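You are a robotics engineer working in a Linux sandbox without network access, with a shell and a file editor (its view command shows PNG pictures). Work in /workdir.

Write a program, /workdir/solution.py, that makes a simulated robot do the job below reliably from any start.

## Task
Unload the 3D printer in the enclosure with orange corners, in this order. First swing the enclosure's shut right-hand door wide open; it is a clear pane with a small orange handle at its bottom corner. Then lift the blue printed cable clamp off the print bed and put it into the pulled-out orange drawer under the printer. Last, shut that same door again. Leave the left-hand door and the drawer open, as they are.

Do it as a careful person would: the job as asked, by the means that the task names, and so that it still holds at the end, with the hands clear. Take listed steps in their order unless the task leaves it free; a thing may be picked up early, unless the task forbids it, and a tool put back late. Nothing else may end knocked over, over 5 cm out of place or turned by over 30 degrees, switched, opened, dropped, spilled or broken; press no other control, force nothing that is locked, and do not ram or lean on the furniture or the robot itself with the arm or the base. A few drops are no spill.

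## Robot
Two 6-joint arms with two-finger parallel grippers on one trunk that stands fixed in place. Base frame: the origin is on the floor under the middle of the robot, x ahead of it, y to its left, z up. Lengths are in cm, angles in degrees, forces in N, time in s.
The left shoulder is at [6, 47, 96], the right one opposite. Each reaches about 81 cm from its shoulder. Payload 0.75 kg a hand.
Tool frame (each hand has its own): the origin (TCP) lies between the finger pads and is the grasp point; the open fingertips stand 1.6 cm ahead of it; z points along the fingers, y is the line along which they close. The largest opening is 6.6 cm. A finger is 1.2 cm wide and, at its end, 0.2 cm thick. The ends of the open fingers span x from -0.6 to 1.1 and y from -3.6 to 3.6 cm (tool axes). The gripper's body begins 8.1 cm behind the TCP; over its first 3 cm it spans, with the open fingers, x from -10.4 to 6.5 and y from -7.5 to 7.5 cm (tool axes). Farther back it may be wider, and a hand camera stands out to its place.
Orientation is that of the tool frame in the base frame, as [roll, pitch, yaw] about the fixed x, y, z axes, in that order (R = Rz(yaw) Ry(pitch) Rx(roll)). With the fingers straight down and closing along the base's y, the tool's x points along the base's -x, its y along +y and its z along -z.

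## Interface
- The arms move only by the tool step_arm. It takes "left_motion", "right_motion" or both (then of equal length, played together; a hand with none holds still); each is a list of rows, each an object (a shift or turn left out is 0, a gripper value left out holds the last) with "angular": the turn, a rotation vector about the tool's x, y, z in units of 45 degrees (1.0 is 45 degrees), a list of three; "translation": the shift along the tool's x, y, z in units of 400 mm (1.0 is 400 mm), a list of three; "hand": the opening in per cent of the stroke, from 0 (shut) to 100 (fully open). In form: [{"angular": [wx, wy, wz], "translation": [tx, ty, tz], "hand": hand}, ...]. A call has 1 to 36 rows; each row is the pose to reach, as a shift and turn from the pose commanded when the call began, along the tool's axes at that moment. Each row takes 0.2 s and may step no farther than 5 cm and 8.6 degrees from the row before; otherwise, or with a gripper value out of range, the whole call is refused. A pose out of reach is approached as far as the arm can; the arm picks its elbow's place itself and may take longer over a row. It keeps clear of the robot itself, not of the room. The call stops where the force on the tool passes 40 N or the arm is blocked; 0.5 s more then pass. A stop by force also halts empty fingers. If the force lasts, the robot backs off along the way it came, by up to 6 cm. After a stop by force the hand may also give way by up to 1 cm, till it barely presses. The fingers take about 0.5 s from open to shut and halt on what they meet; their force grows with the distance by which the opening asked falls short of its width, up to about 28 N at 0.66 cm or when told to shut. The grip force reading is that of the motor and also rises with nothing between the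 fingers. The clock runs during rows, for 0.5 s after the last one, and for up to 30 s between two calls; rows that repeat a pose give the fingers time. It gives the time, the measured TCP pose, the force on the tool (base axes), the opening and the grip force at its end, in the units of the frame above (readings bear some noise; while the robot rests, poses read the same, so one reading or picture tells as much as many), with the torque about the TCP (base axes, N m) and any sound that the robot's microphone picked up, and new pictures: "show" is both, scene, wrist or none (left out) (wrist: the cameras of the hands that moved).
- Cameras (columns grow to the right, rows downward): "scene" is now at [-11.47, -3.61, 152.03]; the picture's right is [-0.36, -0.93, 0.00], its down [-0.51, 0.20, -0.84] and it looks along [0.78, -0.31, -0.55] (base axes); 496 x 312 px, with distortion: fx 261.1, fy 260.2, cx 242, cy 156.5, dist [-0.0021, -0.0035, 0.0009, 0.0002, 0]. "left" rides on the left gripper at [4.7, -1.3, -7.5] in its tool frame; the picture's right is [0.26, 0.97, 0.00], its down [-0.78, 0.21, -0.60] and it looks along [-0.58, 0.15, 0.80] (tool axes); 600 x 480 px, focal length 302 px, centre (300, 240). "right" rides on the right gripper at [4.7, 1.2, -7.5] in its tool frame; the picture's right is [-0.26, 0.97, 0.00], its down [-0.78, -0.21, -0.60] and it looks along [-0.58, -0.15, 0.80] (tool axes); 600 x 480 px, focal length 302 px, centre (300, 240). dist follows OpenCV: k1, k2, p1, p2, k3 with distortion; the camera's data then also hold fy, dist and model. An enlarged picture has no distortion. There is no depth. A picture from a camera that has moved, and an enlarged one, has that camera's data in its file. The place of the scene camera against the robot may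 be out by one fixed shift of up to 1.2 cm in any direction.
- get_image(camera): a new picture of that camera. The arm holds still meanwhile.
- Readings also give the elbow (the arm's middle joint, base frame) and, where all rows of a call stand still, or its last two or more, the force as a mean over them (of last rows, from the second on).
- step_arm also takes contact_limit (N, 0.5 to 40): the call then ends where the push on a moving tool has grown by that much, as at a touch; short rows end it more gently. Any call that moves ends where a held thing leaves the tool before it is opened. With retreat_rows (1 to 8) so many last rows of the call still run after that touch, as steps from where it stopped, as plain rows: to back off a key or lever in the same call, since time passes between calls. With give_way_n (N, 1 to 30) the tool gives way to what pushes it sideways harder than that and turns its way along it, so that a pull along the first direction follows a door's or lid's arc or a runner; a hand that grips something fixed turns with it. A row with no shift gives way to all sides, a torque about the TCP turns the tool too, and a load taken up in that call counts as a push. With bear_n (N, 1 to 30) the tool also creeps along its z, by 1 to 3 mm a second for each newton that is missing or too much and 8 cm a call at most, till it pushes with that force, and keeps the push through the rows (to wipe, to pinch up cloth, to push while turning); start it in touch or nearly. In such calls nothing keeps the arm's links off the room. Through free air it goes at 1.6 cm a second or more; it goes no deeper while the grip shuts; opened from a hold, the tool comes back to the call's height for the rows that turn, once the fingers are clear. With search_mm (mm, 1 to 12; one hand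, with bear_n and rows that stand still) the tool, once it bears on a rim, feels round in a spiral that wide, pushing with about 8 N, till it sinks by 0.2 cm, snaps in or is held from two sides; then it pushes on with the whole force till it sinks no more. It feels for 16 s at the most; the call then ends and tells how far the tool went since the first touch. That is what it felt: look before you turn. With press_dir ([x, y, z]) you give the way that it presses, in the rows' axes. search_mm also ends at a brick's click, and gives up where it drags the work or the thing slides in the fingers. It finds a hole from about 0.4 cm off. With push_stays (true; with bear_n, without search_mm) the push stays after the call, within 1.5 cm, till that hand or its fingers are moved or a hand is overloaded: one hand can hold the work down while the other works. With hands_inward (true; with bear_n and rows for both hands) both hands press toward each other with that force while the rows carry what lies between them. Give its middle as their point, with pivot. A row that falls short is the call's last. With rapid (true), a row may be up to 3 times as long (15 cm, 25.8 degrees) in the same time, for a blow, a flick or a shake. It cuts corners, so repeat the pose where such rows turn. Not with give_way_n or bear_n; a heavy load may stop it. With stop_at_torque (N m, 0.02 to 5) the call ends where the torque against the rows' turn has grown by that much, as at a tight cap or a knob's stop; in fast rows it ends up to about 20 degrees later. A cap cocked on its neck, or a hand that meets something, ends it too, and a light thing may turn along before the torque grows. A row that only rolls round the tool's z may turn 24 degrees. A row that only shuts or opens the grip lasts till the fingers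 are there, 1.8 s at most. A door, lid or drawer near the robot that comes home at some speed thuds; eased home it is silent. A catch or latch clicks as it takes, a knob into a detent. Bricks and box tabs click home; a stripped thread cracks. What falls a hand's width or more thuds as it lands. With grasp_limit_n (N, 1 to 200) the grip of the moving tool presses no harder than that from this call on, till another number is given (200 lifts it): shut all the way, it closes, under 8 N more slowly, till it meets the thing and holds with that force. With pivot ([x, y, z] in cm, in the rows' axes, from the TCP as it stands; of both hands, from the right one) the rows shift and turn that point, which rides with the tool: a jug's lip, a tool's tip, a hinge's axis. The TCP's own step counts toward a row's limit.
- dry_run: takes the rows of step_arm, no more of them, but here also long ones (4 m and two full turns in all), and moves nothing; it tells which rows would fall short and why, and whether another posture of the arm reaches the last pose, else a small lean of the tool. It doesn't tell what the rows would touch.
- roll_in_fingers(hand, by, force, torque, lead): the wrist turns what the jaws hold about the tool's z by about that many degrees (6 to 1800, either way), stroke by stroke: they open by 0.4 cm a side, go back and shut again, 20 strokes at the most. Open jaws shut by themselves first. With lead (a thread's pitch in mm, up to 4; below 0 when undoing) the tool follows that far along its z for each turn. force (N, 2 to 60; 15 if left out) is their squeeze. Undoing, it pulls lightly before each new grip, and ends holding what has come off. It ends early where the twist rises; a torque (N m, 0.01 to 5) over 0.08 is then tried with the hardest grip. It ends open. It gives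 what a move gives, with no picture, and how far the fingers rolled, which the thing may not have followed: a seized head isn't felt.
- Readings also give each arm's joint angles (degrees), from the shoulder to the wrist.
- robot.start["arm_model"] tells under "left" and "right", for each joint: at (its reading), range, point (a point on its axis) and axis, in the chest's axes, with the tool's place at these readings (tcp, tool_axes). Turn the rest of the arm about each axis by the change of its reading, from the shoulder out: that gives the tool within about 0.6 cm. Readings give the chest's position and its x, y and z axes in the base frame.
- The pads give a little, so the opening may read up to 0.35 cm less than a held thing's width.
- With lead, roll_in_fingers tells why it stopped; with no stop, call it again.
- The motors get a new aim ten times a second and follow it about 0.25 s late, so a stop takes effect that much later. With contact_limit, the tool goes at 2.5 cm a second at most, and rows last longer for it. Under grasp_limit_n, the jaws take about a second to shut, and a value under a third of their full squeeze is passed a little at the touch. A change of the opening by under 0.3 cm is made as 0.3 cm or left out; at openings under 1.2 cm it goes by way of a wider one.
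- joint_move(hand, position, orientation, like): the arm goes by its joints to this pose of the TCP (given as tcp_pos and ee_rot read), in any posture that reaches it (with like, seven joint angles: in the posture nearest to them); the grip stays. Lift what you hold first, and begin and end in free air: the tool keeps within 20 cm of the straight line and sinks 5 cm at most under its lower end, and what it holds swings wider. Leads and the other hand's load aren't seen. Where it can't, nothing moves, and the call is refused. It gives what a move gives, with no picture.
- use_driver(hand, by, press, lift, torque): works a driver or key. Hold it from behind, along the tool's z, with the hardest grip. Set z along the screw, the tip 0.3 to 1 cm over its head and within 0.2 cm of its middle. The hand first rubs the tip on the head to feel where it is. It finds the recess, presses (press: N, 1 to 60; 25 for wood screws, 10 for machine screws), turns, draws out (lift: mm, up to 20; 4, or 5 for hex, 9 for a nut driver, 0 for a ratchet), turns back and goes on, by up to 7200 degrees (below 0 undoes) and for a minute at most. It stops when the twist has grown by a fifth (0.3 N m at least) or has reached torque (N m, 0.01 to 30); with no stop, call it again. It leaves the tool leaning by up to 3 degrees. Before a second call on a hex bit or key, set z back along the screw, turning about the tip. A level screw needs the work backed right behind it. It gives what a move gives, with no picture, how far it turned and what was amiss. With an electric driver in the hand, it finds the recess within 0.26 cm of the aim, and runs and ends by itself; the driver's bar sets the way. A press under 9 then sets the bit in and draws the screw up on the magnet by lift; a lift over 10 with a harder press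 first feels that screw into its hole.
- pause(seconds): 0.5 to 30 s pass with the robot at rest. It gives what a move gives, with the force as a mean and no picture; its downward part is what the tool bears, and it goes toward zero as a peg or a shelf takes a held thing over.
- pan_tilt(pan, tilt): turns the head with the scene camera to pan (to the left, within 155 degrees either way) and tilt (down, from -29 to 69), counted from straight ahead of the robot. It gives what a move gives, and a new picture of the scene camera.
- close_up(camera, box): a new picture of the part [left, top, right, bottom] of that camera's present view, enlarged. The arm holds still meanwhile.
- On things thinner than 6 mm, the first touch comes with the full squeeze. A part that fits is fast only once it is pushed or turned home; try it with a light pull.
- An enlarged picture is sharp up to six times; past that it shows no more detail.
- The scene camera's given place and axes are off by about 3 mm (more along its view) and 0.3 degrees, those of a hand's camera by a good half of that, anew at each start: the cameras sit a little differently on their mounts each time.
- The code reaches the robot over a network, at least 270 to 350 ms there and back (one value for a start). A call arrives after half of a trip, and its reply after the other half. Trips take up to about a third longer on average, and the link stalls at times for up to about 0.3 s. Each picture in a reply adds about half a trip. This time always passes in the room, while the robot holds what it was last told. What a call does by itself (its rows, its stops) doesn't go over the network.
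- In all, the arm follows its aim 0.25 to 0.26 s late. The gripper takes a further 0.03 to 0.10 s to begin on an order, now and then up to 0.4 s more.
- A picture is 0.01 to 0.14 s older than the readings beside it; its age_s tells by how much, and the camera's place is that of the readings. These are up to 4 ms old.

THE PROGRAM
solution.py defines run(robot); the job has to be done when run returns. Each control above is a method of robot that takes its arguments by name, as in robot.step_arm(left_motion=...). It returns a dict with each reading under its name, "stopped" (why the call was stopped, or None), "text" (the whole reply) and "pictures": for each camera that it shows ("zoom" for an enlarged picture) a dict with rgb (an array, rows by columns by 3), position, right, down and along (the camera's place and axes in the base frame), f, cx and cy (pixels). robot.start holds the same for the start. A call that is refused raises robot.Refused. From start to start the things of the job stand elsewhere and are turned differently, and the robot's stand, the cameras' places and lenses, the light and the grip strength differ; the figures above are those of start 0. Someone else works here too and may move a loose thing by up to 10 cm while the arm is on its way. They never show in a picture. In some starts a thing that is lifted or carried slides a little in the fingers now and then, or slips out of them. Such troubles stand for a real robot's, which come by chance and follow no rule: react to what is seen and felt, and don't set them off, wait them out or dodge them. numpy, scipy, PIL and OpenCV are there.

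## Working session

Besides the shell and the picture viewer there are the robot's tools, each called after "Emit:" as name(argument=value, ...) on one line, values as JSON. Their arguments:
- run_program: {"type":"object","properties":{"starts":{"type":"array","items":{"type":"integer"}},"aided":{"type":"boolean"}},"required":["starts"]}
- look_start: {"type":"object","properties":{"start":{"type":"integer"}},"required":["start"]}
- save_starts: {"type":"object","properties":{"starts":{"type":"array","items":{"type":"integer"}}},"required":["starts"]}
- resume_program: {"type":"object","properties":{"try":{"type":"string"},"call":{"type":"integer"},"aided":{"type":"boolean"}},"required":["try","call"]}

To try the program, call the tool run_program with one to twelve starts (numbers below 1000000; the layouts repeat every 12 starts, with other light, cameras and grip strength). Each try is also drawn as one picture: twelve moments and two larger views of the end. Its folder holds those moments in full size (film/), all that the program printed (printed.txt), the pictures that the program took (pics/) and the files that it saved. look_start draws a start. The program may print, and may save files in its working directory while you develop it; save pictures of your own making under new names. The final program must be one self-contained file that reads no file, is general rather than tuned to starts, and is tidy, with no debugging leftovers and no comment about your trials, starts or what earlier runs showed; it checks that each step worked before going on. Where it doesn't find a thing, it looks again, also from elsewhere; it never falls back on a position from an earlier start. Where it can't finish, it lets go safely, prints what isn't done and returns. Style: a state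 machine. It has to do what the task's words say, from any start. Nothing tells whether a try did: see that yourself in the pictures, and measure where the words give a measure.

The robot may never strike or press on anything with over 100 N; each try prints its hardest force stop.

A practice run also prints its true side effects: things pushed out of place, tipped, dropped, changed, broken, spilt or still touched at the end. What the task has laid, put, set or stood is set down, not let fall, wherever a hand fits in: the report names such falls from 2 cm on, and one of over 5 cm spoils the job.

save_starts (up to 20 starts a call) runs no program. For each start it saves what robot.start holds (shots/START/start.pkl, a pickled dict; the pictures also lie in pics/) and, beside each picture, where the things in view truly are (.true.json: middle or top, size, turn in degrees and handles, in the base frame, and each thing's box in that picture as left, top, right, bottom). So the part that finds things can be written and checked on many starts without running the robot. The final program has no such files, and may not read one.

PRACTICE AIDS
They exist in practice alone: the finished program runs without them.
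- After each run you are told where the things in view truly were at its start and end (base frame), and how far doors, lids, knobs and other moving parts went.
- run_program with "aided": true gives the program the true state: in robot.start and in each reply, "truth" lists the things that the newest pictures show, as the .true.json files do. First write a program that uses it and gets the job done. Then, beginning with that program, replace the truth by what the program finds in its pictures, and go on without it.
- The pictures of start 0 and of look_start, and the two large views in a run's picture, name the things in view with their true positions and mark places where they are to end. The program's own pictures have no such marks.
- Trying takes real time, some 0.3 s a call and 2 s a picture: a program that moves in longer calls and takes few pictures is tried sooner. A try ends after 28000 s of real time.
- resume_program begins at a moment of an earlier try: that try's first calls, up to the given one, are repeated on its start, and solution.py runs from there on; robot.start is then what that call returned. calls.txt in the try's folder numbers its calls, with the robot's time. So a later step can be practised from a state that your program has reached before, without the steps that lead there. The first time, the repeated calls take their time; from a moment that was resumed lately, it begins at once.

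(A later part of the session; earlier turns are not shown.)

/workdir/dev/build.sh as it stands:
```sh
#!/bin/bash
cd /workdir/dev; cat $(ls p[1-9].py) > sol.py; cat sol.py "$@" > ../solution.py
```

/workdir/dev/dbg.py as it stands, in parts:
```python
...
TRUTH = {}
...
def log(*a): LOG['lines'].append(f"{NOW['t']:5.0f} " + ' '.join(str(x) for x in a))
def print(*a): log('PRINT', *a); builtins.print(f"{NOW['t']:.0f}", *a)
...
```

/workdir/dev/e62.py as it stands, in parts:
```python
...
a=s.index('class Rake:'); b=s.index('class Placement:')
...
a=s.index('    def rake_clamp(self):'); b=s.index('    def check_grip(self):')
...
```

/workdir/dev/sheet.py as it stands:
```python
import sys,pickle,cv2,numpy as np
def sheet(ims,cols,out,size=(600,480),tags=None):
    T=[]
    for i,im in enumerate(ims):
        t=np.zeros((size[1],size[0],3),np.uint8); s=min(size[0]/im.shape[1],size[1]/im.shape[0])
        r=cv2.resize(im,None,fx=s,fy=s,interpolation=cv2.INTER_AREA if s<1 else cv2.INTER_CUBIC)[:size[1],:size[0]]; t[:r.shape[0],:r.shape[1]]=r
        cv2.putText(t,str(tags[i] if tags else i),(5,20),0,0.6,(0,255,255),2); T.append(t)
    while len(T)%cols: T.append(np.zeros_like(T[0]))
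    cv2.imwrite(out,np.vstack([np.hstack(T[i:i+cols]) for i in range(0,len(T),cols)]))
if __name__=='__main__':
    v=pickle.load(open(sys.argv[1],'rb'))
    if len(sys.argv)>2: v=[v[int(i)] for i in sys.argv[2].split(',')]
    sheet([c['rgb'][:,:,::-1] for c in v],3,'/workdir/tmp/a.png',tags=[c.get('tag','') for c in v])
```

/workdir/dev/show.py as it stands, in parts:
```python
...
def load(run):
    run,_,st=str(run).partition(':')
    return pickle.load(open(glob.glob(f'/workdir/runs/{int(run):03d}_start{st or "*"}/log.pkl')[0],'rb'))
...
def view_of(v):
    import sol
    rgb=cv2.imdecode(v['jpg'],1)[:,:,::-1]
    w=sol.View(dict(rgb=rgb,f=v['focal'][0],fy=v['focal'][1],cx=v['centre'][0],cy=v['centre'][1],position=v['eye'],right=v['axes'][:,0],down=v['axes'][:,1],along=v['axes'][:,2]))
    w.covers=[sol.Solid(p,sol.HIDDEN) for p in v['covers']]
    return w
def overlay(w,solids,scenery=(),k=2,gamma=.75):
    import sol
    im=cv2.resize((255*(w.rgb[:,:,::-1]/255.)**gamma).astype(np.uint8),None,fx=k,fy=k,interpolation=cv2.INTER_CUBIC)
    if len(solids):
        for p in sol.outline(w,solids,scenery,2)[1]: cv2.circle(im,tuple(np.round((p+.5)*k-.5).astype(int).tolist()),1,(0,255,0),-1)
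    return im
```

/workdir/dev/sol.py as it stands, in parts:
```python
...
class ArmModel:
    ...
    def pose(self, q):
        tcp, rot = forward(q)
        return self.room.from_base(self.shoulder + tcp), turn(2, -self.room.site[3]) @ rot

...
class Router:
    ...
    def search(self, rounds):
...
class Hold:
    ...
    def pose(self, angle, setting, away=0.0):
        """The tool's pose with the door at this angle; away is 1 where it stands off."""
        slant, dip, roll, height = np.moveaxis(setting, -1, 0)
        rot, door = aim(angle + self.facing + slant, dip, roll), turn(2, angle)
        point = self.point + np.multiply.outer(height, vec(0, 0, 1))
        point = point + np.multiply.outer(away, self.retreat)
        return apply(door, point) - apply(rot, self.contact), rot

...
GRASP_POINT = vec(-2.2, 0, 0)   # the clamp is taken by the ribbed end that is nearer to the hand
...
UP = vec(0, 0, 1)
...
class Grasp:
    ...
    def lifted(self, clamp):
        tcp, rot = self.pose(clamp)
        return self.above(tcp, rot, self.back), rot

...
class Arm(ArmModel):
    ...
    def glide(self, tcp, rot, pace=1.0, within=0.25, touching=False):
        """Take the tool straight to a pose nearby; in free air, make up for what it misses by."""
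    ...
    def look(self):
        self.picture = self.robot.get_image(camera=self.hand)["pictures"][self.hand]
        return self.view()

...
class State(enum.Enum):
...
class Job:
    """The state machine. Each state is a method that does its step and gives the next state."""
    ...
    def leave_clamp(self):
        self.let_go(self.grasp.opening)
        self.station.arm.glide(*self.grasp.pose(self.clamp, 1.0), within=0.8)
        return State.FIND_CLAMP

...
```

```bash
cd /workdir/dev; cat p2.py
```

```text
# -------------------------------------------------------------------------------------- seeing

PLAIN, ORANGE, TEAL, BLUE, HIDDEN = range(5)


class Solid:
    """A convex part of a model, with the colour it shows."""

    def __init__(self, points, colour):
        self.points, self.colour = np.array(points, float), colour
        hull = ConvexHull(self.points)
        self.facets = hull.equations
        self.planes = np.unique(np.round(hull.equations, 5), axis=0)
        self.edges = np.array([(corner[k - 1], corner[k - 2], i, j)
                               for i, corner in enumerate(hull.simplices)
                               for k, j in enumerate(hull.neighbors[i]) if i < j])

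    def moved(self, rot, shift):
        other = copy.copy(self)
        other.points = self.points @ rot.T + shift
        other.facets, other.planes = (
            np.c_[p[:, :3] @ rot.T, p[:, 3] - p[:, :3] @ rot.T @ shift]
            for p in (self.facets, self.planes))
        return other

    def rim(self, eye):
        """The ends of the edges that make its silhouette from the eye."""
        front = self.facets[:, :3] @ eye + self.facets[:, 3] > 0
        return self.points[self.edges[front[self.edges[:, 2]] != front[self.edges[:, 3]], :2]]

    def depth(self, eye, rays):
        slope = rays @ self.planes[:, :3].T
        slope[np.abs(slope) < 1e-9] = 1e-9
        t = -(self.planes[:, :3] @ eye + self.planes[:, 3]) / slope
        enter, leave = np.where(slope < 0, t, 0).max(1), np.where(slope > 0, t, 1e9).min(1)
        return np.where(enter < leave, enter, np.inf)


def block(colour, *box):
    return Solid(corners(*box), colour)


def moved(solids, rot=np.eye(3), shift=np.zeros(3)):
    return [solid.moved(rot, shift) for solid in solids]


def knob(colour, foot, radius, height):
    """A round control on the printer's sloping panel."""
    ring = turn(2, np.arange(0, 360, 30)) @ vec(radius, 0, 0)
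    return Solid(np.r_[ring, ring + vec(0, 0, height)] @ turn(1, -45).T + foot, colour)


def drawer_solids(front, y0, y1):
    lip = [(x, y, z) for x, inset in ((front, 0), (front - 2, 1.25))
           for y in (y0 + inset, y1 - inset) for z in (-10.1, -10.0)]
    return [block(ORANGE, front, front + 22, y0, y1, -10.05, -5.58), Solid(lip, ORANGE)]


LANDMARKS = [
    Solid([(s + lift, y, s - 0.23) for s in (1.78, 5.48) for y in (6.92, 12.88)
           for lift in (0, 0.02)], TEAL),                       # the printer's name plate
    knob(TEAL, vec(3.7, 28.0, 3.5), 1.03, 1.22),                # dial
    knob(ORANGE, vec(2.81, 15.8, 2.69), 0.77, 0.3),             # stop key
    *drawer_solids(0.25, 21.9, 38.34),                          # shut drawer
    block(ORANGE, 0.54, 5.6, -5.4, 0.0, -7.42, -4.88),          # corner pieces
    block(ORANGE, 0.54, 5.6, 44.2, 49.6, -7.42, -4.88),
    block(ORANGE, 0.54, 5.6, -5.4, 0.0, 0.0, 1.65),
    block(PLAIN, 0.49, 55.6, -5.4, 49.6, -4.88, -0.02),         # table top
    block(PLAIN, 0.7, 5.5, -5.3, -0.1, -40.0, 43.0),            # posts
    block(PLAIN, 0.7, 5.5, 44.3, 49.5, -40.0, -5.0),
    block(PLAIN, 4.8, 29.0, 6.9, 32.0, 6.3, BED_Z)]             # print bed
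DRAWER = drawer_solids(0.0, 4.0, 20.58)                         # with its front at x = 0
DOOR = [
    block(ORANGE, -0.47, 0.24, 18.59, 21.79, 0.39, 1.76),       # the handle's block and tab
    Solid([(x, y, z) for x, y in ((-0.47, 18.96), (-0.47, 21.73), (-2.87, 20.54), (-2.87, 21.73))
           for z in (0.43, 1.05)], ORANGE),
    block(ORANGE, -0.54, 0.24, -0.41, 5.02, 0.34, 2.32)]        # lower hinge
LEFT_DOOR = [Solid(solid.points * vec(1, -1, 1), solid.colour) for solid in DOOR]
CLAMP = [  # along x, standing on z = 0: its waist, its two ends and their four posts
    block(BLUE, -1.8, 1.8, -0.87, 0.87, 0.0, 1.1),
    *(Solid([(end * x, side * y, z) for x, y in ((1.6, 1.24), (3.25, 1.24), (3.47, 0.55))
             for side in (-1, 1) for z in (0.0, 1.1)], BLUE) for end in (-1, 1)),
    *(block(BLUE, x - 0.76, x + 0.76, y - 0.3, y + 0.3, 0.0, 1.83)
      for x in (-2.5, 2.5) for y in (-0.88, 0.88))]
FINGERS = [Solid([(x, side * y, z) for z, xs, ys in ((1.75, (-0.7, 1.2), (-0.15, 0.5)),
                                                     (-7.0, (-2.2, 2.3), (-0.15, 5.0)))
                  for x in xs for y in ys], HIDDEN) for side in (-1, 1)]


def door_at(angle):
    return moved(DOOR, turn(2, angle))


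def left_door_at(angle):
    return moved(LEFT_DOOR, turn(2, -angle), LEFT_HINGE)


def drawer_at(front):
    return moved(DRAWER, shift=vec(front, 0, 0))


def clamp_at(pose):
    """The clamp at this x, y, height of its foot and direction of its length."""
    return moved(CLAMP, turn(2, pose[3]), pose[:3])


def colour_layers(rgb):
    """How strongly each pixel shows each colour, and how surely it has it (from 0 to 1).

    Bright light washes orange out, and makes the dark things round it glow.
    """
    r, g, b = cv2.GaussianBlur(rgb.astype(np.float32), (0, 0), 0.8).transpose(2, 0, 1)
    orange = r - 1.3 * g - 0.2 * b + np.clip(2.5 * (r - 200), 0, 130)
    tint = np.array([0 * r, orange, (g + b) / 2 - 1.25 * r, b - 0.9 * g - r / 2])
    brightness = np.maximum(np.maximum(r, g), b)
    glare = 0.7 * cv2.dilate(r * (orange > 40), np.ones((21, 21)))
    washed_out = np.minimum((r - 235) / 12, (r - b - 45) / 25)
    purity = tint / (brightness + 20)
    purity[ORANGE] = (orange - 7) / (np.maximum(brightness, glare) + 20)
    mask = (purity - 0.1) / 0.15
    mask[ORANGE] = np.maximum(mask[ORANGE], washed_out)
    return tint, np.clip(mask, 0, 1)


class View:
    """A picture with its camera's pose, and what in it hides the scene."""

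    def __init__(self, picture):
        self.focal = vec(picture["f"], picture.get("fy", picture["f"]))
        self.centre = vec(picture["cx"], picture["cy"])
        self.eye = np.array(picture["position"], float)
        axes = np.c_[picture["right"], picture["down"], picture["along"]]
        self.axes = Rotation.from_matrix(axes).as_matrix()
        self.covers = []
        self.rgb = np.ascontiguousarray(picture["rgb"])
        self.size = vec(*self.rgb.shape[1::-1])
        if picture.get("dist") is not None:
            lens = np.diag([*self.focal, 1.0])
            lens[:2, 2] = self.centre
            self.rgb = cv2.undistort(self.rgb, lens, np.array(picture["dist"], float))
        self.tint, self.mask = colour_layers(self.rgb)

    def moved(self, rot, shift):
        other = copy.copy(self)
        other.eye, other.axes = rot @ self.eye + shift, rot @ self.axes
        other.covers = moved(self.covers, rot, shift)
        return other

    def project(self, points):
        local = (points - self.eye) @ self.axes
        return local[..., :2] / np.maximum(local[..., 2:], 1e-3) * self.focal + self.centre

    def inside(self, pixels, border=3):
        return ((pixels > border) & (pixels < self.size - 1 - border)).all(-1)

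    def rays(self, pixels):
        return np.c_[(pixels - self.centre) / self.focal, np.ones(len(pixels))] @ self.axes.T

    def on_level(self, pixels, z):
        rays = self.rays(pixels)
        return self.eye + rays * (z - self.eye[2]) / rays[:, 2:]

    def cast(self, solids, pixels):
        """Which solid each pixel shows (len(solids) for none), its colour and its depth."""
        rays = self.rays(pixels)
        depth = np.array([s.depth(self.eye, rays) for s in solids] + [np.full(len(rays), 1e6)])
        which = depth.argmin(0)
        return which, np.array([s.colour for s in solids] + [PLAIN])[which], depth.min(0)

    @staticmethod
    def sample(layers, colours, pixels):
        layer = np.broadcast_to(colours, pixels.shape[:-1])
        return map_coordinates(layers, [layer, pixels[..., 1], pixels[..., 0]], order=1)


def outline(view, solids, scenery=(), spacing=6):
    """Points on the visible colour boundaries that the solids should show.

    Gives the points, their pixels, the outward normals and the colours inside and outside.
    """
    owner, points, along = [np.zeros(0, int)], [np.zeros((0, 3))], [np.zeros((0, 3))]
    for k, solid in enumerate(solids):
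        for ends in solid.rim(view.eye):
            count = int(min(80, np.linalg.norm(np.diff(view.project(ends), axis=0)) / spacing)) + 1
            points.append(ends[0] + np.outer((np.arange(count) + 0.5) / count, ends[1] - ends[0]))
            along.append(np.tile(ends[1] - ends[0], (count, 1)))
            owner.append(np.full(count, k))
    owner, points, along = (np.concatenate(a) for a in (owner, points, along))
    keep = ((points - view.eye) @ view.axes[:, 2] > 2) & view.inside(view.project(points))
    owner, points, along = owner[keep], points[keep], along[keep]
    pixels = view.project(points)
    normals = (view.project(points + 1e-4 * along) - pixels)[:, ::-1] * vec(1, -1)
    middles = np.array([solid.points.mean(0) for solid in solids])[owner]
    inward = view.project(points + 1e-3 * (middles - points)) - pixels
    normals *= (-np.sign((inward * normals).sum(1))
                / (np.linalg.norm(normals, axis=1) + 1e-12))[:, None]
    everything = [*solids, *scenery, *view.covers]
    (_, deep, _), (shown, inner, _), (_, outer, _), (_, far, _) = (
        view.cast(everything, pixels + offset * normals) for offset in (-2.5, -0.3, 0.3, 2.5))
    keep = (shown == owner) & (deep == inner) & (far == outer) & (outer != inner)
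    keep &= outer != HIDDEN
    return points[keep], pixels[keep], normals[keep], inner[keep], outer[keep]


def contrast(view, layers, boundary, offsets):
    """How much more of the inner colour than of the outer shows along the boundary's normals."""
    _, pixels, normals, inner, outer = boundary
    probes = pixels[:, None] + normals[:, None] * offsets[:, None]
    return view.sample(layers, inner[:, None], probes) - view.sample(layers, outer[:, None], probes)


def nearest_edges(view, boundary, reach):
    """How far along each normal the picture has its edge, and whether it has one."""
    offsets = np.arange(-reach - 3, reach + 3.1, 0.5)
    tint, mask = (contrast(view, layers, boundary, offsets) for layers in (view.tint, view.mask))
    drop, offsets = tint[:, 4:-8] - tint[:, 8:-4], offsets[6:-6]
    score = np.where(mask[:, :-12] - mask[:, 12:] > 0.5, np.maximum(drop, 0), 0)
    score = score * np.exp(-0.5 * (offsets / reach) ** 2)
    peak = score.max(1)
    near = np.abs(offsets - offsets[score.argmax(1)][:, None]) <= 1.5
    weight = score * near * (score > 0.6 * peak[:, None])
    return weight @ offsets / (weight.sum(1) + 1e-9), peak > 3


def agreement(view, solids, scenery=(), slack=3.0):
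    """How many of the solids' boundary points the picture bears out, and how many there are."""
    boundary = outline(view, solids, scenery, spacing=3)
    sides = contrast(view, view.mask, boundary, vec(-slack, slack))
    return (sides[:, 0] - sides[:, 1]).sum(), len(sides)


def picture_shift(view, solids, reach=80, cell=4):
    """The shift in pixels that best lays the solids' colours on the picture's."""
    width, height = (view.size // cell).astype(int)
    pad = reach // cell
    rows, columns = grid(range(-pad, height + pad), range(-pad, width + pad))
    pixels = (np.c_[columns, rows] + 0.5) * cell - 0.5
    expected, covered = (view.cast(some, pixels)[1].reshape(height + 2 * pad, -1)
                         for some in (solids, view.covers))
    score = 0
    for colour in {solid.colour for solid in solids} - {PLAIN}:
        pattern = (expected == colour).astype(np.float32)
        pattern -= cv2.GaussianBlur(pattern, (0, 0), 5)
        seen = cv2.resize(view.mask[colour, :height * cell, :width * cell], (width, height),
                          interpolation=cv2.INTER_AREA) * (covered[pad:-pad, pad:-pad] != HIDDEN)
        score = score + cv2.matchTemplate(pattern, seen.astype(np.float32), cv2.TM_CCORR)
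    row, column = np.unravel_index(score.argmax(), score.shape)
    return (pad - vec(column, row)) * cell


class Fit:
    """The small motion about a pivot that lays a model's outline on a picture.

    spread gives the expected size of the motion: three shifts, then three turns.
    """

    def __init__(self, view, solids, pivot, spread, scenery=(), search=True):
        self.pivot, self.motion = pivot, np.zeros(6)
        prior = np.diag(1 / np.array(spread, float) ** 2)
        self.information, self.support, self.share = prior, 0, 0.0
        points = outline(view, solids, scenery)[0]
        if len(points) < 10:
            return
        if search:
            slopes = self.slopes(view, points)[1].reshape(-1, 6)
            shift, weight = np.tile(picture_shift(view, solids), len(points)), 0.04 / len(points)
            self.motion = np.linalg.solve(weight * slopes.T @ slopes + prior,
                                          weight * slopes.T @ shift)
        for reach in (20, 20, 14, 14, 9, 9, 6, 4, 3)[0 if search else 2:]:
            rot, shift = self.transform()
            boundary = outline(view, moved(solids, rot, shift), scenery)
            offsets, found = nearest_edges(view, boundary, reach)
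            points, pixels, normals = (a[found] for a in boundary[:3])
            points, edges = (points - shift) @ rot, pixels + normals * offsets[found, None]
            scale = max(reach / 4, 1.0)
            for _ in range(4):
                pixels, slopes = self.slopes(view, points)
                miss = ((edges - pixels) * normals).sum(1)
                slopes = np.einsum("ij,ijk->ik", normals, slopes)
                weight = 1 / (1 + (miss / scale) ** 2) ** 2 / (8 * scale ** 2)
                self.information = slopes.T * weight @ slopes + prior
                self.motion = self.motion + np.linalg.solve(
                    self.information, slopes.T @ (weight * miss) - prior @ self.motion)
        self.support = int((np.abs(miss) < 1.5).sum())
        self.share = self.support / max(len(found), 1)

    def transform(self, motion=None):
        motion = self.motion if motion is None else motion
        rot = from_rotvec(motion[3:])
        return rot, self.pivot - rot @ self.pivot + motion[:3]

    def inverse(self):
        rot, shift = self.transform()
        return rot.T, -rot.T @ shift

    def slopes(self, view, points):
        def pixels(motion):
            rot, shift = self.transform(motion)
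            return view.project(points @ rot.T + shift)
        now = pixels(self.motion)
        return now, np.stack([(pixels(self.motion + 1e-3 * d) - now) / 1e-3 for d in np.eye(6)], -1)


def search_enclosure(view):
    """The enclosure's rough x, y, z and yaw in the base frame, from a whole scene picture."""
    marks = [  # colour, weight, box
        (TEAL, 2.0, (2.3, 2.3, 7.5, 12.3, 2.1, 2.1)), (TEAL, 1.0, (3.2, 3.2, 28, 28, 4.0, 4.0)),
        (ORANGE, 1.0, (-1.5, -0.3, 20, 21.3, 1.0, 1.0)), (ORANGE, 1.0, (0, 0, -4, 4, 1.0, 1.0)),
        (ORANGE, 1.5, (0.2, 0.2, 23, 37, -9, -6.5)), (ORANGE, 1.5, (-6, -3, 5, 19.5, -6, -6)),
        (ORANGE, 1.0, (0.5, 0.5, -4.5, -1, -6.5, -6)), (ORANGE, -2.0, (0.5, 0.5, 0, 16, -4, -2)),
        (ORANGE, -1.5, (0.5, 0.5, 24, 40, -4, -1)), (ORANGE, -1.0, (-9, -6, 24, 36, -9, -9))]
    layers = np.array([cv2.GaussianBlur(layer, (0, 0), 1.2) for layer in view.mask])
    x, y = grid(np.arange(25, 85, 0.8), np.arange(-70, 45, 0.8))
    places, best = np.c_[x, y, np.full(len(x), TABLE_HEIGHT)], (-np.inf, None)
    for yaw in range(-30, 31, 3):
        score = 0
        for colour, weight, box in marks:
            points = np.unique(np.r_[corners(*box), [corners(*box).mean(0)]], axis=0)
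            pixels = view.project(places[:, None] + points @ turn(2, yaw).T)
            score = score + weight * view.sample(layers, colour, pixels).mean(1)
        if score.max() > best[0]:
            best = score.max(), vec(*places[score.argmax()], yaw)
    return best[1]


def best_setting(view, model, settings, scenery, slack=4.0):
    """The setting of a moving part that the picture bears out best; None if there is none."""
    scores = np.array([agreement(view, model(value), scenery, slack) for value in settings])
    top = scores[:, 0].argmax()
    if scores[top, 0] < max(8, 0.4 * scores[top, 1]):
        return None
    near = slice(max(top - 2, 0), top + 3)
    weight = np.maximum(scores[near, 0] - 0.8 * scores[top, 0], 0)
    return float(weight @ settings[near] / weight.sum())


def refine_door(view, angle, scenery):
    """The door's angle, from a picture and an estimate that is good to a few degrees."""
    fit = Fit(view, door_at(angle), np.zeros(3), (0.05, 0.05, 0.1, 0.02, 0.02, 3), scenery, False)
    return angle + fit.motion[5] if fit.support >= 15 and fit.share > 0.5 else angle


def clamp_sightings(view, room):
    """Where the picture shows blue things of the clamp's size: their feet, the largest first."""
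    blue = cv2.morphologyEx((view.mask[BLUE] > 0.5).astype(np.uint8), cv2.MORPH_CLOSE,
                            np.ones((5, 5)))
    _, _, stats, middles = cv2.connectedComponentsWithStats(blue)
    supports = [(BED_Z, 3.5, 30, 6, 33), (DRAWER_FLOOR_Z, room.drawer_front, 3, *DRAWER_Y),
                (0.0, 0, 45, -2, 46)]
    found = []
    for area, middle in zip(stats[1:, cv2.CC_STAT_AREA], middles[1:]):
        for level, x0, x1, y0, y1 in supports:
            x, y, z = point = view.on_level(middle[None], level + 0.9)[0]
            depth = (point - view.eye) @ view.axes[:, 2]
            size = area * depth ** 2 / view.focal.prod()
            if depth > 0 and x0 < x < x1 and y0 < y < y1:
                if 2 < size < 30:
                    found.append((size, x, y, level))
                break
    return [vec(*foot) for _, *foot in sorted(found, reverse=True)]


def clamp_overlap(view, pose):
    """How well the clamp at this pose covers the blue round it in the picture, from 0 to 1."""
    drawn, covered = np.zeros((2, *view.mask.shape[1:]), np.uint8)
    for layer, solids in ((drawn, clamp_at(pose)), (covered, view.covers)):
        for solid in solids:
            pixels = np.clip(view.project(solid.points), -3000, 3000)
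            cv2.fillConvexPoly(layer, cv2.convexHull(np.round(pixels).astype(np.int32)), 1)
    reach = int(np.sqrt(drawn.sum()) / 4) * 2 + 1
    counted = cv2.dilate(drawn, np.ones((reach, reach))) * (1 - covered)
    blue = view.mask[BLUE] * counted
    return (blue * drawn).sum() / (np.maximum(blue, drawn * counted).sum() + 50)


def clamp_sticks_out(view, pose):
    """Whether the held clamp shows farther along its length than at this pose."""
    farther = pose + vec(*(1.1 * turn(2, pose[3])[:, 0]), 0)
    return clamp_overlap(view, farther) > clamp_overlap(view, pose) + 0.02


def clamp_stays(before, pose, after):
    """Whether a hand's later picture shows the clamp where an earlier one had it in its fingers."""
    pixels = before.project(np.concatenate([solid.points for solid in clamp_at(pose)]))
    left, top, right, bottom = np.r_[pixels.min(0) - 15, pixels.max(0) + 15].clip(0).astype(int)
    blues = np.array([view.mask[BLUE, top:bottom, left:right] for view in (before, after)])
    return blues.min(0).sum() >= 0.45 * blues.max(0).sum()


def clamp_pose(view, foot):
    """The pose of the clamp that the picture shows at about this place."""
    pose = max((vec(*foot, yaw) for yaw in range(0, 180, 10)), key=lambda p: clamp_overlap(view, p))
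    return refine_clamp(view, pose, (0.7, 0.7, 0.05, 0.1, 0.1, 8), search=False)


def refine_clamp(view, pose, spread, search):
    return pose + Fit(view, clamp_at(pose), pose[:3], spread, search=search).motion[[0, 1, 2, 5]]


def drawer_contents(view, front):
    """Balls round what lies in the drawer: round things that rest on their thickest part."""
    rows, columns = grid(range(int(view.size[1])), range(int(view.size[0])))
    pixels = np.c_[columns, rows]
    x, y, _ = view.on_level(pixels, -5.6).T
    inside = (x > front + 0.5) & (y > DRAWER_Y[0] + 0.5) & (y < DRAWER_Y[1] - 0.5)
    inside &= view.on_level(pixels, -4.9)[:, 0] < 0.2
    scale = np.linalg.norm(view.eye - vec(front / 2, 12, DRAWER_FLOOR_Z)) / view.focal.mean()
    orange = view.tint[ORANGE]
    floor = cv2.morphologyEx(orange, cv2.MORPH_CLOSE, np.ones((int(1.5 / scale),) * 2))
    foreign = (view.mask[ORANGE] < 0.3) | (orange < 0.45 * floor)
    foreign = (foreign & inside.reshape(foreign.shape)).astype(np.uint8)
    thickness = cv2.distanceTransform(foreign, cv2.DIST_L2, 5)
    things = cv2.connectedComponents(cv2.dilate(foreign, np.ones((9, 9))))[1]
    heights, balls = {}, []
    while thickness.max() * scale > 0.12 and len(balls) < 60:
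        row, column = np.unravel_index(thickness.argmax(), thickness.shape)
        radius = thickness[row, column] * scale
        level = DRAWER_FLOOR_Z + heights.setdefault(things[row, column], radius)
        balls.append([*view.on_level(vec(column, row)[None], level)[0], radius])
        cv2.circle(thickness, (int(column), int(row)), int((radius + 0.6) / scale), 0, -1)
    return np.array(balls).reshape(-1, 4)
```

```bash
cd /workdir; cat > dev/c14.py <<'E'
import glob,re,collections
rows=[]
for f in sorted(glob.glob('/workdir/runs/0[3-9]*/log.txt')):
    best=None; state=None; cur=None
    for l in open(f):
        if '== PICK_CLAMP' in l: best=None
        m=re.search(r'grasp (\w+) score (\S+) skew (\S+) dip (\d+)',l)
        if m and (best is None or float(m[2])>best[0]): best=(float(m[2]),m[1],int(m[3]),int(m[4]))
        if '== LIFT_CLAMP' in l and best: cur=[f.split('/')[-2],best[1][0],best[2],best[3],'ok']; rows.append(cur)
        elif cur and 'PRINT' in l and 'Done' not in l and cur[4]=='ok': cur[4]=l.split('PRINT')[1].strip()[:75]
        elif '== FIND_CLAMP' in l: cur=None
T=collections.defaultdict(list)
for r in rows: T[r[3]//6*6].append(r)
for d in sorted(T):
    print('dip',d,'n',len(T[d]),'ok',sum(r[4]=='ok' for r in T[d]))
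    for r in T[d]:
        if r[4]!='ok' or d<30: print('    ',*r)
E
python dev/c14.py
```

```text
dip 18 n 5 ok 4
     043_start302 l 4 20 ok
     044_start293 l 0 22 ok
     044_start305 l 4 20 ok
     055_start314 l 4 22 ok
     056_start329 l 4 20 Setback in LIFT_CLAMP: the left arm stopped in row 8 (left hand): the held 
dip 24 n 15 ok 5
     043_start302 l 24 24 The clamp has slid in the fingers; it is set down to be taken afresh.
     044_start302 l 8 28 The clamp has slid in the fingers; it is set down to be taken afresh.
     044_start302 l 8 26 The clamp has slid in the fingers; it is set down to be taken afresh.
     044_start302 l 8 26 The clamp has slid in the fingers; it is set down to be taken afresh.
     044_start302 l 8 26 The clamp has slid in the fingers; it is set down to be taken afresh.
     044_start302 l 8 28 The clamp has slid in the fingers; it is set down to be taken afresh.
     044_start302 l 8 28 The clamp has slid in the fingers; it is set down to be taken afresh.
     044_start302 l 8 28 The clamp has slid in the fingers; it is set down to be taken afresh.
     044_start302 l 8 28 ok
     045_start317 l 8 24 ok
     054_start314 l 4 28 ok
     056_start324 l 0 28 ok
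     056_start329 l 4 24 Setback in LIFT_CLAMP: the left arm stopped in row 7 (left hand): the held 
     056_start329 l 0 28 The clamp has slid in the fingers; it is set down to be taken afresh.
     056_start329 l 0 28 ok
dip 30 n 7 ok 6
     052_start314 l 0 30 The fingers have only the clamp's edge; it is taken afresh.
dip 36 n 6 ok 6
dip 42 n 6 ok 6
dip 48 n 4 ok 3
     043_start303 r -28 50 Setback in STOW_CLAMP: the right arm stopped in row 6 (right hand): the hel
dip 54 n 6 ok 6
dip 72 n 2 ok 2
```

```bash
cd /workdir; cat dev/x_resume.py; cat dev/show.py; awk '$1>=300 && $1<=322' runs/056_start329/log.txt | grep -c . ; grep -nE ' (31[5-9]|32[0-2])\.' runs/056_start329/calls.txt | head -12; head -3 runs/056_start329/calls.txt
```

```text
_run2 = run
def run(robot):
    class R:
        def __init__(s):
            s.Refused = robot.Refused
            s.start = dict(robot.start); s.start.update(robot.pan_tilt(pan=0.0, tilt=35.0))
            s.start.setdefault('arm_model', {"left": {"at": [20.21, -15.61, 0.0, 85.77, 0.1, 110.36, 20.12], "range": [[-175.0, 175.0], [-104.0, 70.0], [0.0, 0.0], [2.0, 178.0], [-175.0, 175.0], [-105.0, 126.0], [-175.0, 175.0]], "point": [[6.0, 47.0, -4.8], [6.0, 47.0, 0.0], [6.0, 47.0, 0.0], [3.8, 47.81, 30.5], [21.46, 41.31, 37.29], [30.28, 38.06, 40.68], [30.19, 38.08, 30.21]], "axis": [[0.0, 0.0, -1.0], [0.3455, 0.9384, 0.0], [0.0, 0.0, 0.0], [0.3455, 0.9384, 0.0], [-0.8827, 0.3249, -0.3395], [0.346, 0.9382, -0.0016], [0.0089, -0.0016, 1.0]], "slides": [False, False, False, False, False, False, False], "tcp": [30.12, 38.09, 20.71], "tool_axes": [[-1.0, 0.0013, 0.0081], [0.0013, 1.0, 0.0016], [-0.0081, 0.0016, -1.0]]}, "right": {"at": [0.05, -19.18, 0.0, 90.76, 0.1, 108.89, -0.2], "range": [[-175.0, 175.0], [-104.0, 70.0], [0.0, 0.0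], [2.0, 178.0], [-175.0, 175.0], [-105.0, 126.0], [-175.0, 175.0]], "point": [[6.0, -47.0, -4.81], [6.0, -47.0, 0.0], [6.0, -47.0, 0.0], [1.77, -47.0, 30.29], [20.74, -46.99, 36.61], [30.23, -46.98, 39.77], [30.15, -46.96, 29.3]], "axis": [[0.0, 0.0, 1.0], [-0.0008, 1.0, 0.0], [0.0, 0.0, 0.0], [-0.0008, 1.0, 0.0], [0.9488, 0.0008, 0.3159], [-0.0014, 1.0, 0.0016], [-0.0082, 0.0016, -1.0]], "slides": [False, False, False, False, False, False, False], "tcp": [30.08, -46.95, 19.8], "tool_axes": [[-1.0, -0.0041, 0.0074], [-0.0041, 1.0, 0.0017], [-0.0074, 0.0016, -1.0]]}})
        def __getattr__(s, n): return getattr(robot, n)
    _run2(R())
import sys,pickle,cv2,numpy as np,glob
from sheet import sheet
def load(run):
    run,_,st=str(run).partition(':')
    return pickle.load(open(glob.glob(f'/workdir/runs/{int(run):03d}_start{st or "*"}/log.pkl')[0],'rb'))
if __name__=='__main__':
    V=load(sys.argv[1])['views']; idx=range(len(V))
    if len(sys.argv)>2: idx=[int(i) for i in sys.argv[2].split(',')]
    ims=[]
    for i in idx:
        v=V[i]; im=cv2.imdecode(v['jpg'],1); im=(255*(im/255.)**.75).astype(np.uint8)
        for p in v['outline']: cv2.circle(im,tuple(np.round(p).astype(int).tolist()),0,(0,255,0),-1)
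        ims.append(im)
    n=len(ims); cols=2 if n<=4 else 3 if n<=9 else 4
    sheet(ims,cols,'/workdir/tmp/a.png',size=(600,480) if n<=6 else (450,360) if n<=9 else (400,300),tags=[f"{i} {V[i]['tag']}" for i in idx])
def view_of(v):
    import sol
    rgb=cv2.imdecode(v['jpg'],1)[:,:,::-1]
    w=sol.View(dict(rgb=rgb,f=v['focal'][0],fy=v['focal'][1],cx=v['centre'][0],cy=v['centre'][1],position=v['eye'],right=v['axes'][:,0],down=v['axes'][:,1],along=v['axes'][:,2]))
    w.covers=[sol.Solid(p,sol.HIDDEN) for p in v['covers']]
    return w
def overlay(w,solids,scenery=(),k=2,gamma=.75):
    import sol
    im=cv2.resize((255*(w.rgb[:,:,::-1]/255.)**gamma).astype(np.uint8),None,fx=k,fy=k,interpolation=cv2.INTER_CUBIC)
    if len(solids):
        for p in sol.outline(w,solids,scenery,2)[1]: cv2.circle(im,tuple(np.round((p+.5)*k-.5).astype(int).tolist()),1,(0,255,0),-1)
    return im
25
117:117 315.3 s step_arm
118:118 319.7 s step_arm
119:119 320.1 s close_up
120:120 321.4 s close_up
121:121 322.0 s close_up
122:122 322.6 s close_up
1 2.8 s pan_tilt
2 3.3 s close_up
3 6.6 s step_arm
```

```bash
cd /workdir; grep -E 'seat|sticks|grip 0|grasp left|T$' runs/044_start302/log.txt | tail -48 | cut -c1-170
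```

```text
  201   seat 45 46 iou 0.21 area 11227 3067  TRUE clamp [ 8.4 21.7 12.1] yaw -10 tilt 0 door 127.1
  204   l p=[ 7.89 21.73  8.95] miss=[0.14 0.14 0.13] e=44 up=1 trim=[0.07 0.14 0.63] F=[ 1. -3.  6.] w=2.41 T
  220   grasp left score 0.8 skew 8 dip 26
  240   l p=[ 7.93 21.94  8.99] miss=[0.12 0.09 0.21] e=47 up=1 trim=[0.01 0.15 0.77] F=[-14.  16.  -1.] w=5.51 T
  242   grip 0 -> 2.44 
  242   sticks False 0.30 0.28 0.24 0.21 0.20 56
  244   seat 57 58 iou 0.22 area 9964 2630  TRUE clamp [ 8.6 22.2 11.1] yaw -11 tilt 1 door 127.1
  247   l p=[ 7.84 21.76  9.03] miss=[ 0.02 -0.1   0.24] e=47 up=1 trim=[ 0.   -0.06  0.86] F=[-1. -1.  5.] w=2.41 T
  261   grasp left score 0.8 skew 8 dip 26
  280   l p=[ 7.62 21.79  8.65] miss=[-0.11 -0.08 -0.14] e=48 up=1 trim=[-0.17 -0.05  0.64] F=[-7.  7.  3.] w=5.51 T
  282   grip 0 -> 2.41 
  282   sticks False 0.33 0.31 0.28 0.26 0.25 68
  284   seat 69 70 iou 0.26 area 7341 2314  TRUE clamp [ 8.6 21.9 12. ] yaw -9 tilt 0 door 127.1
  287   l p=[ 7.93 22.01  8.62] miss=[ 0.21  0.14 -0.17] e=49 up=1 trim=[-0.05  0.11  0.6 ] F=[ 2. -4.  6.] w=2.41 T
  306   grasp left score 0.8 skew 8 dip 26
  326   l p=[ 8.15 21.82  9.05] miss=[ 0.15 -0.22  0.27] e=46 up=1 trim=[-0.06 -0.08  0.58] F=[-6.  5.  3.] w=5.51 T
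  328   grip 0 -> 2.41 
  328   sticks False 0.32 0.31 0.29 0.26 0.23 80
  330   seat 81 82 iou 0.19 area 10881 2591  TRUE clamp [ 8.6 22.  11.8] yaw -8 tilt 0 door 127.1
  333   l p=[ 7.98 22.02  9.02] miss=[-0.02 -0.03  0.24] e=47 up=1 trim=[-0.09  0.17  0.47] F=[ 2. -4.  7.] w=2.41 T
  346   grasp left score 0.9 skew 8 dip 28
  365   l p=[ 8.13 21.95  9.08] miss=[ 0.13 -0.09  0.29] e=41 up=1 trim=[-0.12  0.13  0.66] F=[-19.  22.  -2.] w=5.51 T
  367   grip 0 -> 2.41 
  367   sticks False 0.42 0.42 0.38 0.35 0.33 92
  370   seat 93 94 iou 0.27 area 10184 3336  TRUE clamp [ 8.5 22.3 11.4] yaw -8 tilt 1 door 127.1
  372   l p=[ 8.07 22.23  9.09] miss=[0.07 0.19 0.3 ] e=43 up=1 trim=[-0.03  0.15  0.69] F=[ 0. -3.  7.] w=2.41 T
  386   grasp left score 0.8 skew 8 dip 28
  404   l p=[ 7.74 22.55  8.69] miss=[ 0.    0.16 -0.14] e=45 up=1 trim=[-0.17  0.14  0.42] F=[-17.  21.  -2.] w=5.51 T
  406   grip 0 -> 2.44 
  406   sticks False 0.35 0.33 0.30 0.27 0.24 104
  409   seat 105 106 iou 0.21 area 9212 2494  TRUE clamp [ 8.7 22.7 12. ] yaw -8 tilt 0 door 127.1
  412   l p=[ 7.55 22.3   8.7 ] miss=[-0.19 -0.09 -0.14] e=45 up=1 trim=[-0.15  0.08  0.42] F=[ 2. -6.  8.] w=2.41 T
  426   grasp left score 0.9 skew 8 dip 28
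  451   l p=[ 7.88 22.28  8.8 ] miss=[ 0.07 -0.04 -0.  ] e=43 up=1 trim=[-0.14  0.03  0.69] F=[ 1. -5.  6.] w=5.51 T
  453   grip 0 -> 2.41 
  453   sticks False 0.34 0.31 0.28 0.25 0.24 116
  456   seat 117 118 iou 0.23 area 8982 2710  TRUE clamp [ 8.6 22.4 12.1] yaw -7 tilt 0 door 127.1
  459   l p=[ 7.82 22.43  8.67] miss=[ 0.    0.12 -0.14] e=44 up=1 trim=[-0.09  0.23  0.63] F=[ 2. -5.  5.] w=2.41 T
  473   grasp left score 0.9 skew 8 dip 28
  492   l p=[ 7.79 22.43  8.9 ] miss=[ 0.   -0.11  0.08] e=43 up=1 trim=[-0.27 -0.09  0.46] F=[-11.  15.  -1.] w=5.51 T
  493   grip 0 -> 2.41 
  506   l p=[-6.62 14.23 -4.03] miss=[0.13 0.23 0.12] e=62 up=1 trim=[0.   0.04 0.84] F=[ 3. -4.  6.] w=2.41 T
  509   l p=[-6.92 15.15 -6.86] miss=[0.17 0.12 0.85] e=69 up=1 trim=[0.   0.04 0.84] F=[ 1. -4.  9.] w=2.41 T
  556   r p=[-16.77  11.62   5.53] miss=[-0.06 -0.08 -0.47] e=75 up=1 trim=[-0.04 -0.09 -0.23] F=[ -5. -19.   1.] w=2.81 T
  564   grip 0.0 -> 0.0 
  586   r p=[-4.39 18.86  4.2 ] miss=[-0.09 -0.09 -0.22] e=83 up=1 trim=[ 0.03 -0.13 -0.19] F=[ -8. -17.   3.] w=0.0 T
  590   r p=[-2.37 19.19  4.17] miss=[-0.4  -0.04 -0.25] e=76 up=1 trim=[ 0.03 -0.13 -0.19] F=[-15. -22.   2.] w=0.0 T
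  597   grip 0.0 -> 0.0 
```

```bash
cd /workdir/dev; python - <<'E'
import show, sol, numpy as np, cv2
from sheet import sheet
V=show.load('44:302')['views']
ims=[]
for i in (57,58,93,94):
    w=show.view_of(V[i]); im=show.overlay(w,[],k=1); ims.append(im)
    m=cv2.cvtColor((w.mask[sol.BLUE]*255).astype(np.uint8),cv2.COLOR_GRAY2BGR); ims.append(m); print(i,w.mask[sol.BLUE].sum())
sheet(ims,4,'/workdir/tmp/a.png',size=(360,288),tags=['']*8)
E
diff <(sed -n '/^def clamp_stays/,/^def clamp_pose/p' bak1/p2.py) <(sed -n '/^def clamp_stays/,/^def clamp_pose/p' p2.py) && echo same
```

```text
57 9847.789
58 2634.1885
93 11032.478
94 3328.321
same
```

View /workdir/tmp/a.png

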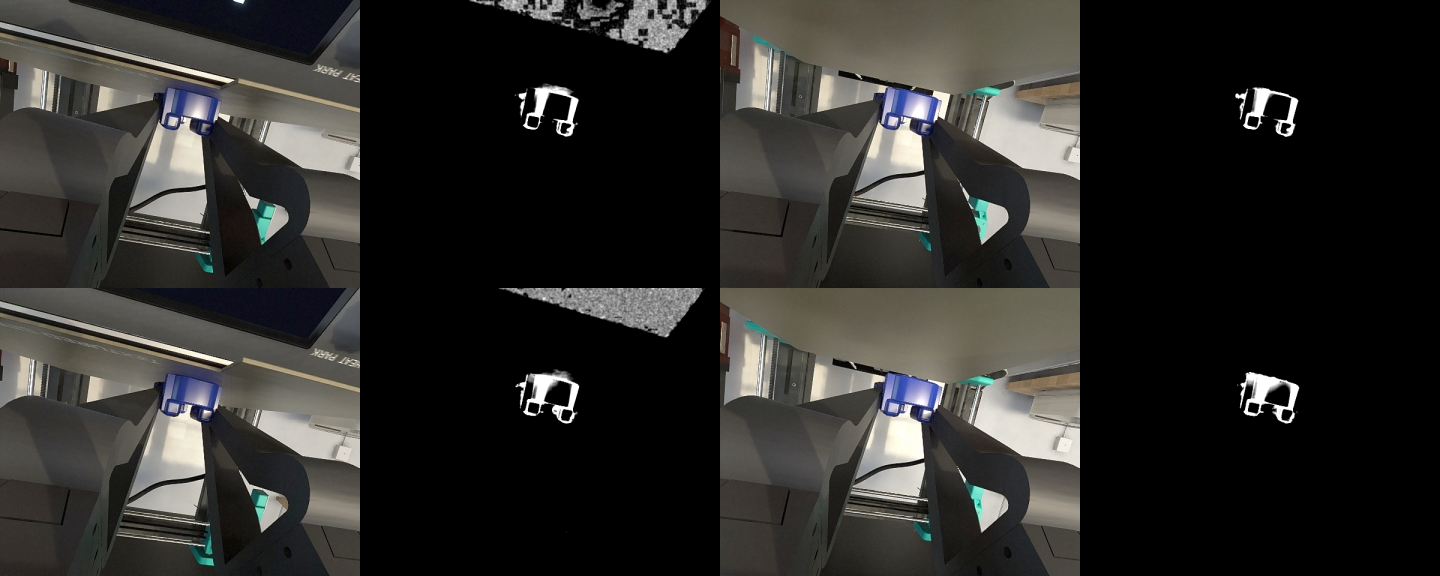

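```bash
cd /workdir/dev; python - <<'E'
import show, sol, numpy as np, cv2
from sheet import sheet
ims=[];tags=[]
for run,idx in (('56:329',(51,65,79,91)),('44:302',(56,68,92,116))):
    V=show.load(run)['views']
    for i in idx:
        v=V[i]; im=cv2.imdecode(v['jpg'],1); im=(255*(im/255.)**.7).astype(np.uint8)
        k=2; im=cv2.resize(im,None,fx=k,fy=k,interpolation=cv2.INTER_CUBIC)
        for p in v['outline']: cv2.circle(im,tuple(np.round(p*k).astype(int).tolist()),1,(0,255,0),-1)
        ims.append(im[180:560,420:860]); tags.append(f'{run} {i}')
sheet(ims,4,'/workdir/tmp/a.png',size=(440,380),tags=tags)
E
```

```text
(no output)
```

View /workdir/tmp/a.png

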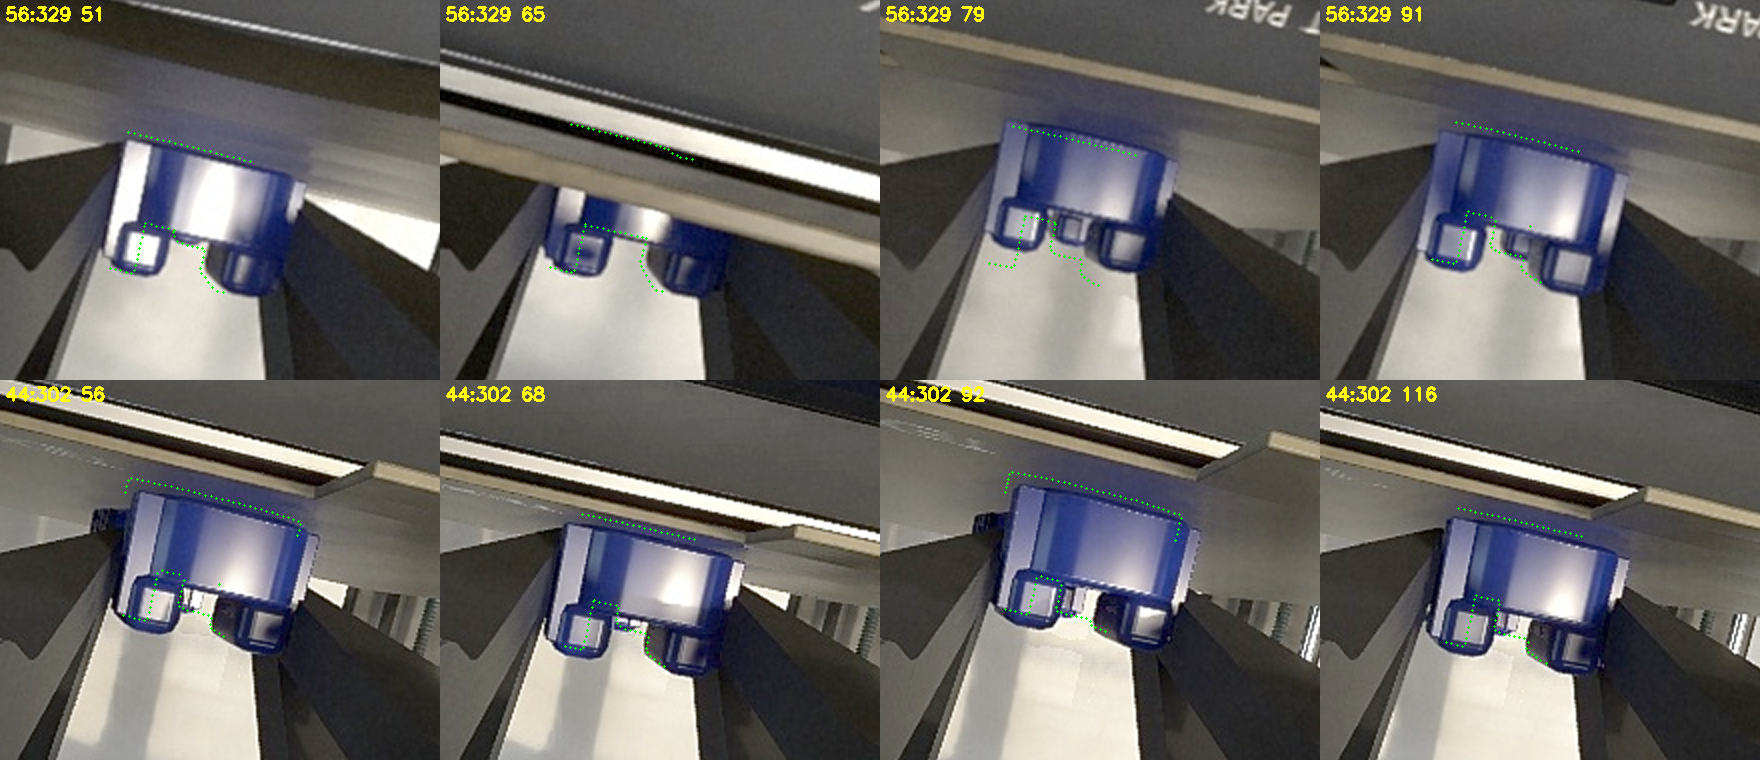

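```bash
cd /workdir/dev; cat > x_seat.py <<'E'

_grid = grid
CYCLE = [0]
OFFS = [0, .6, 0, .6, -.4, 1.0, 0, .6, -.4, 1.0]
def grid(*axes):
    if len(axes) == 3 and axes[1] == range(-48, 49, 4): axes = (axes[0], axes[1], range(20, 27, 2))
    return _grid(*axes)
_pick = Job.pick_clamp
def pick(self):
    if CYCLE[0] >= len(OFFS): return State.GIVE_UP
    GRASP_POINT[0] = -2.2 + OFFS[CYCLE[0]]; log('EXP offset', OFFS[CYCLE[0]])
    return _pick(self)
Job.pick_clamp = pick
Job.choosy = lambda self: True
Job.MOST_VISITS.update({State.PICK_CLAMP: 30, State.FIND_CLAMP: 40})
def lift(self):
    CYCLE[0] += 1
    arm = self.station.arm
    def rel(tag):
        arm.look(); c = TRUTH['blue cable clamp']; piv = np.array(TRUTH['orange enclosure right door']['pivot']); p, R = arm.pose(arm.q)
        log('EXP', tag, 'dip', self.grasp.dip, 'skew', self.grasp.skew, 'in tool', (np.array(c['centre']) - piv - p) @ R, 'tilt', c['tilt'], 'w', arm.width, 'z', round(p[2], 2))
    rel('seated')
    arm.glide(*self.grasp.lifted(self.clamp), within=0.8); rel('lifted')
    tcp, rot = self.grasp.lifted(self.clamp)
    for k in range(2):
        arm.glide(tcp - 1.5 * UP, rot, pace=3, within=3); arm.glide(tcp, rot, pace=3, within=3)
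    rel('moved ')
    arm.glide(*self.grasp.pose(self.clamp), touching=True)
    return self.leave_clamp()
Job.lift_clamp = lift
E
./build.sh dbg.py x_seat.py x_resume.py
```

```text
(no output)
```

Emit:
resume_program(try="056_start329", call=118, aided=true)

```text
start 329: the program crashed; ended at 331 s after 10 calls; force stops 0; side effects: none; picture: runs/057_start329/film.png
truly, at the start (base frame, cm): orange enclosure right door middle [49.4, -8.9, 114.6], turned to 0.0 degrees (shut 0.0, open 130.0); blue cable clamp middle [55.9, 6.4, 100.5], turned -127.0 degrees; orange tool drawer middle [45.3, -7.4, 84.0], slid to 13.0 (shut 0.0, open 16.0); orange enclosure left door middle [39.1, 27.4, 114.6], turned to 105.0 degrees (shut 0.0, open 130.0); orange enclosure power button middle [49.0, 27.7, 97.9], slid to -0.0 (shut 0.0, open 0.3); black enclosure left door middle [44.3, -51.1, 123.0], turned to 99.0 degrees (shut 0.0, open 130.0); hex key middle [41.0, -7.2, 83.3], turned -86.0 degrees; stubby screwdriver middle [47.5, -7.2, 84.7], turned -95.0 degrees; black enclosure power button middle [53.6, -50.0, 102.6], slid to -0.0 (shut 0.0, open 0.3); pink nozzle label middle [56.4, -47.4, 136.6], turned -90.0 degrees; orange enclosure printer dial middle [52.7, 8.4, 96.9], turned to -50.0 degrees (shut -50.0, open 50.0)
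truly, at the end (base frame, cm): orange enclosure right door middle [41.0, -26.2, 114.6], turned to 127.8 degrees (shut 0.0, open 130.0); blue cable clamp middle [59.3, 4.9, 100.5], turned -101.0 degrees; orange tool drawer middle [45.3, -7.4, 84.0], slid to 13.0 (shut 0.0, open 16.0); black enclosure left door middle [44.3, -51.1, 123.0], turned to 99.0 degrees (shut 0.0, open 130.0); orange enclosure left door middle [39.1, 27.4, 114.6], turned to 105.4 degrees (shut 0.0, open 130.0); black enclosure power button middle [53.6, -50.0, 102.6], slid to -0.0 (shut 0.0, open 0.3); orange enclosure power button middle [49.0, 27.7, 97.9], slid to -0.0 (shut 0.0, open 0.3); black enclosure printer dial middle [56.8, -69.8, 101.4], turned to -50.0 degrees (shut -50.0, open 50.0)
truly, parts that move: orange enclosure right door turns from 0 (shut) to 130 (open) degrees: 0 at the start, 0 to 127.8 on the way, 127.8 at the end; orange tool drawer slides from 0 (shut) to 160 (open) mm: 130 at the start, 130 to 130 on the way, 130 at the end; orange enclosure left door turns from 0 (shut) to 130 (open) degrees: 105 at the start, 104.8 to 105.4 on the way, 105.4 at the end; orange enclosure power button slides from 0 (shut) to 3 (open) mm: -0 at the start, -0 to -0 on the way, -0 at the end; black enclosure left door turns from 0 (shut) to 130 (open) degrees: 99 at the start, 99 to 99 on the way, 99 at the end; black enclosure power button slides from 0 (shut) to 3 (open) mm: -0 at the start, -0 to -0 on the way, -0 at the end; orange enclosure printer dial turns from -50 (shut) to 50 (open) degrees: -50 at the start, -50 to -50 on the way, -50 at the end; black enclosure printer dial turns from -50 (shut) to 50 (open) degrees: -50 at the start, -50 to -50 on the way, -50 at the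 end
Traceback (most recent call last):
  File "solution.py", line 1924, in run
    _run2(R())
    ~~~~~^^^^^
  File "solution.py", line 1872, in run
    try: _run(Spy(robot))
         ~~~~^^^^^^^^^^^^
  File "solution.py", line 1798, in run
    state = job.step(state)
  File "solution.py", line 1868, in step
    return _step(self, state)
  File "solution.py", line 1525, in step
    return getattr(self, state.name.lower())()
           ~~~~~~~~~~~~~~~~~~~~~~~~~~~~~~~~~^^
  File "solution.py", line 1896, in pick
    return _pick(self)
  File "solution.py", line 1672, in pick_clamp
    self.grasp, self.placement = grasp, Placement(grasp)
                                        ~~~~~~~~~^^^^^^^
  File "solution.py", line 1841, in new
    t = time.process_time(); r = old(*a, **k); NOW['cpu'] = round(time.process_time() - t, 1); after(r, *a, **k); return r
                                 ~~~^^^^^^^^^
  File "solution.py", line 989, in __init__
    x, y, yaw = grid(np.arange(room.drawer_front + 2, -1.5, 0.75),
                ~~~~^^^^^^^^^^^^^^^^^^^^^^^^^^^^^^^^^^^^^^^^^^^^^^
  File "solution.py", line 1890, in grid
    if len(axes) == 3 and axes[1] == range(-48, 49, 4): axes = (axes[0], axes[1], range(20, 27, 2))
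                          ^^^^^^^^^^^^^^^^^^^^^^^^^^^^
ValueError: operands could not be broadcast together with shapes (17,) (25,)
```

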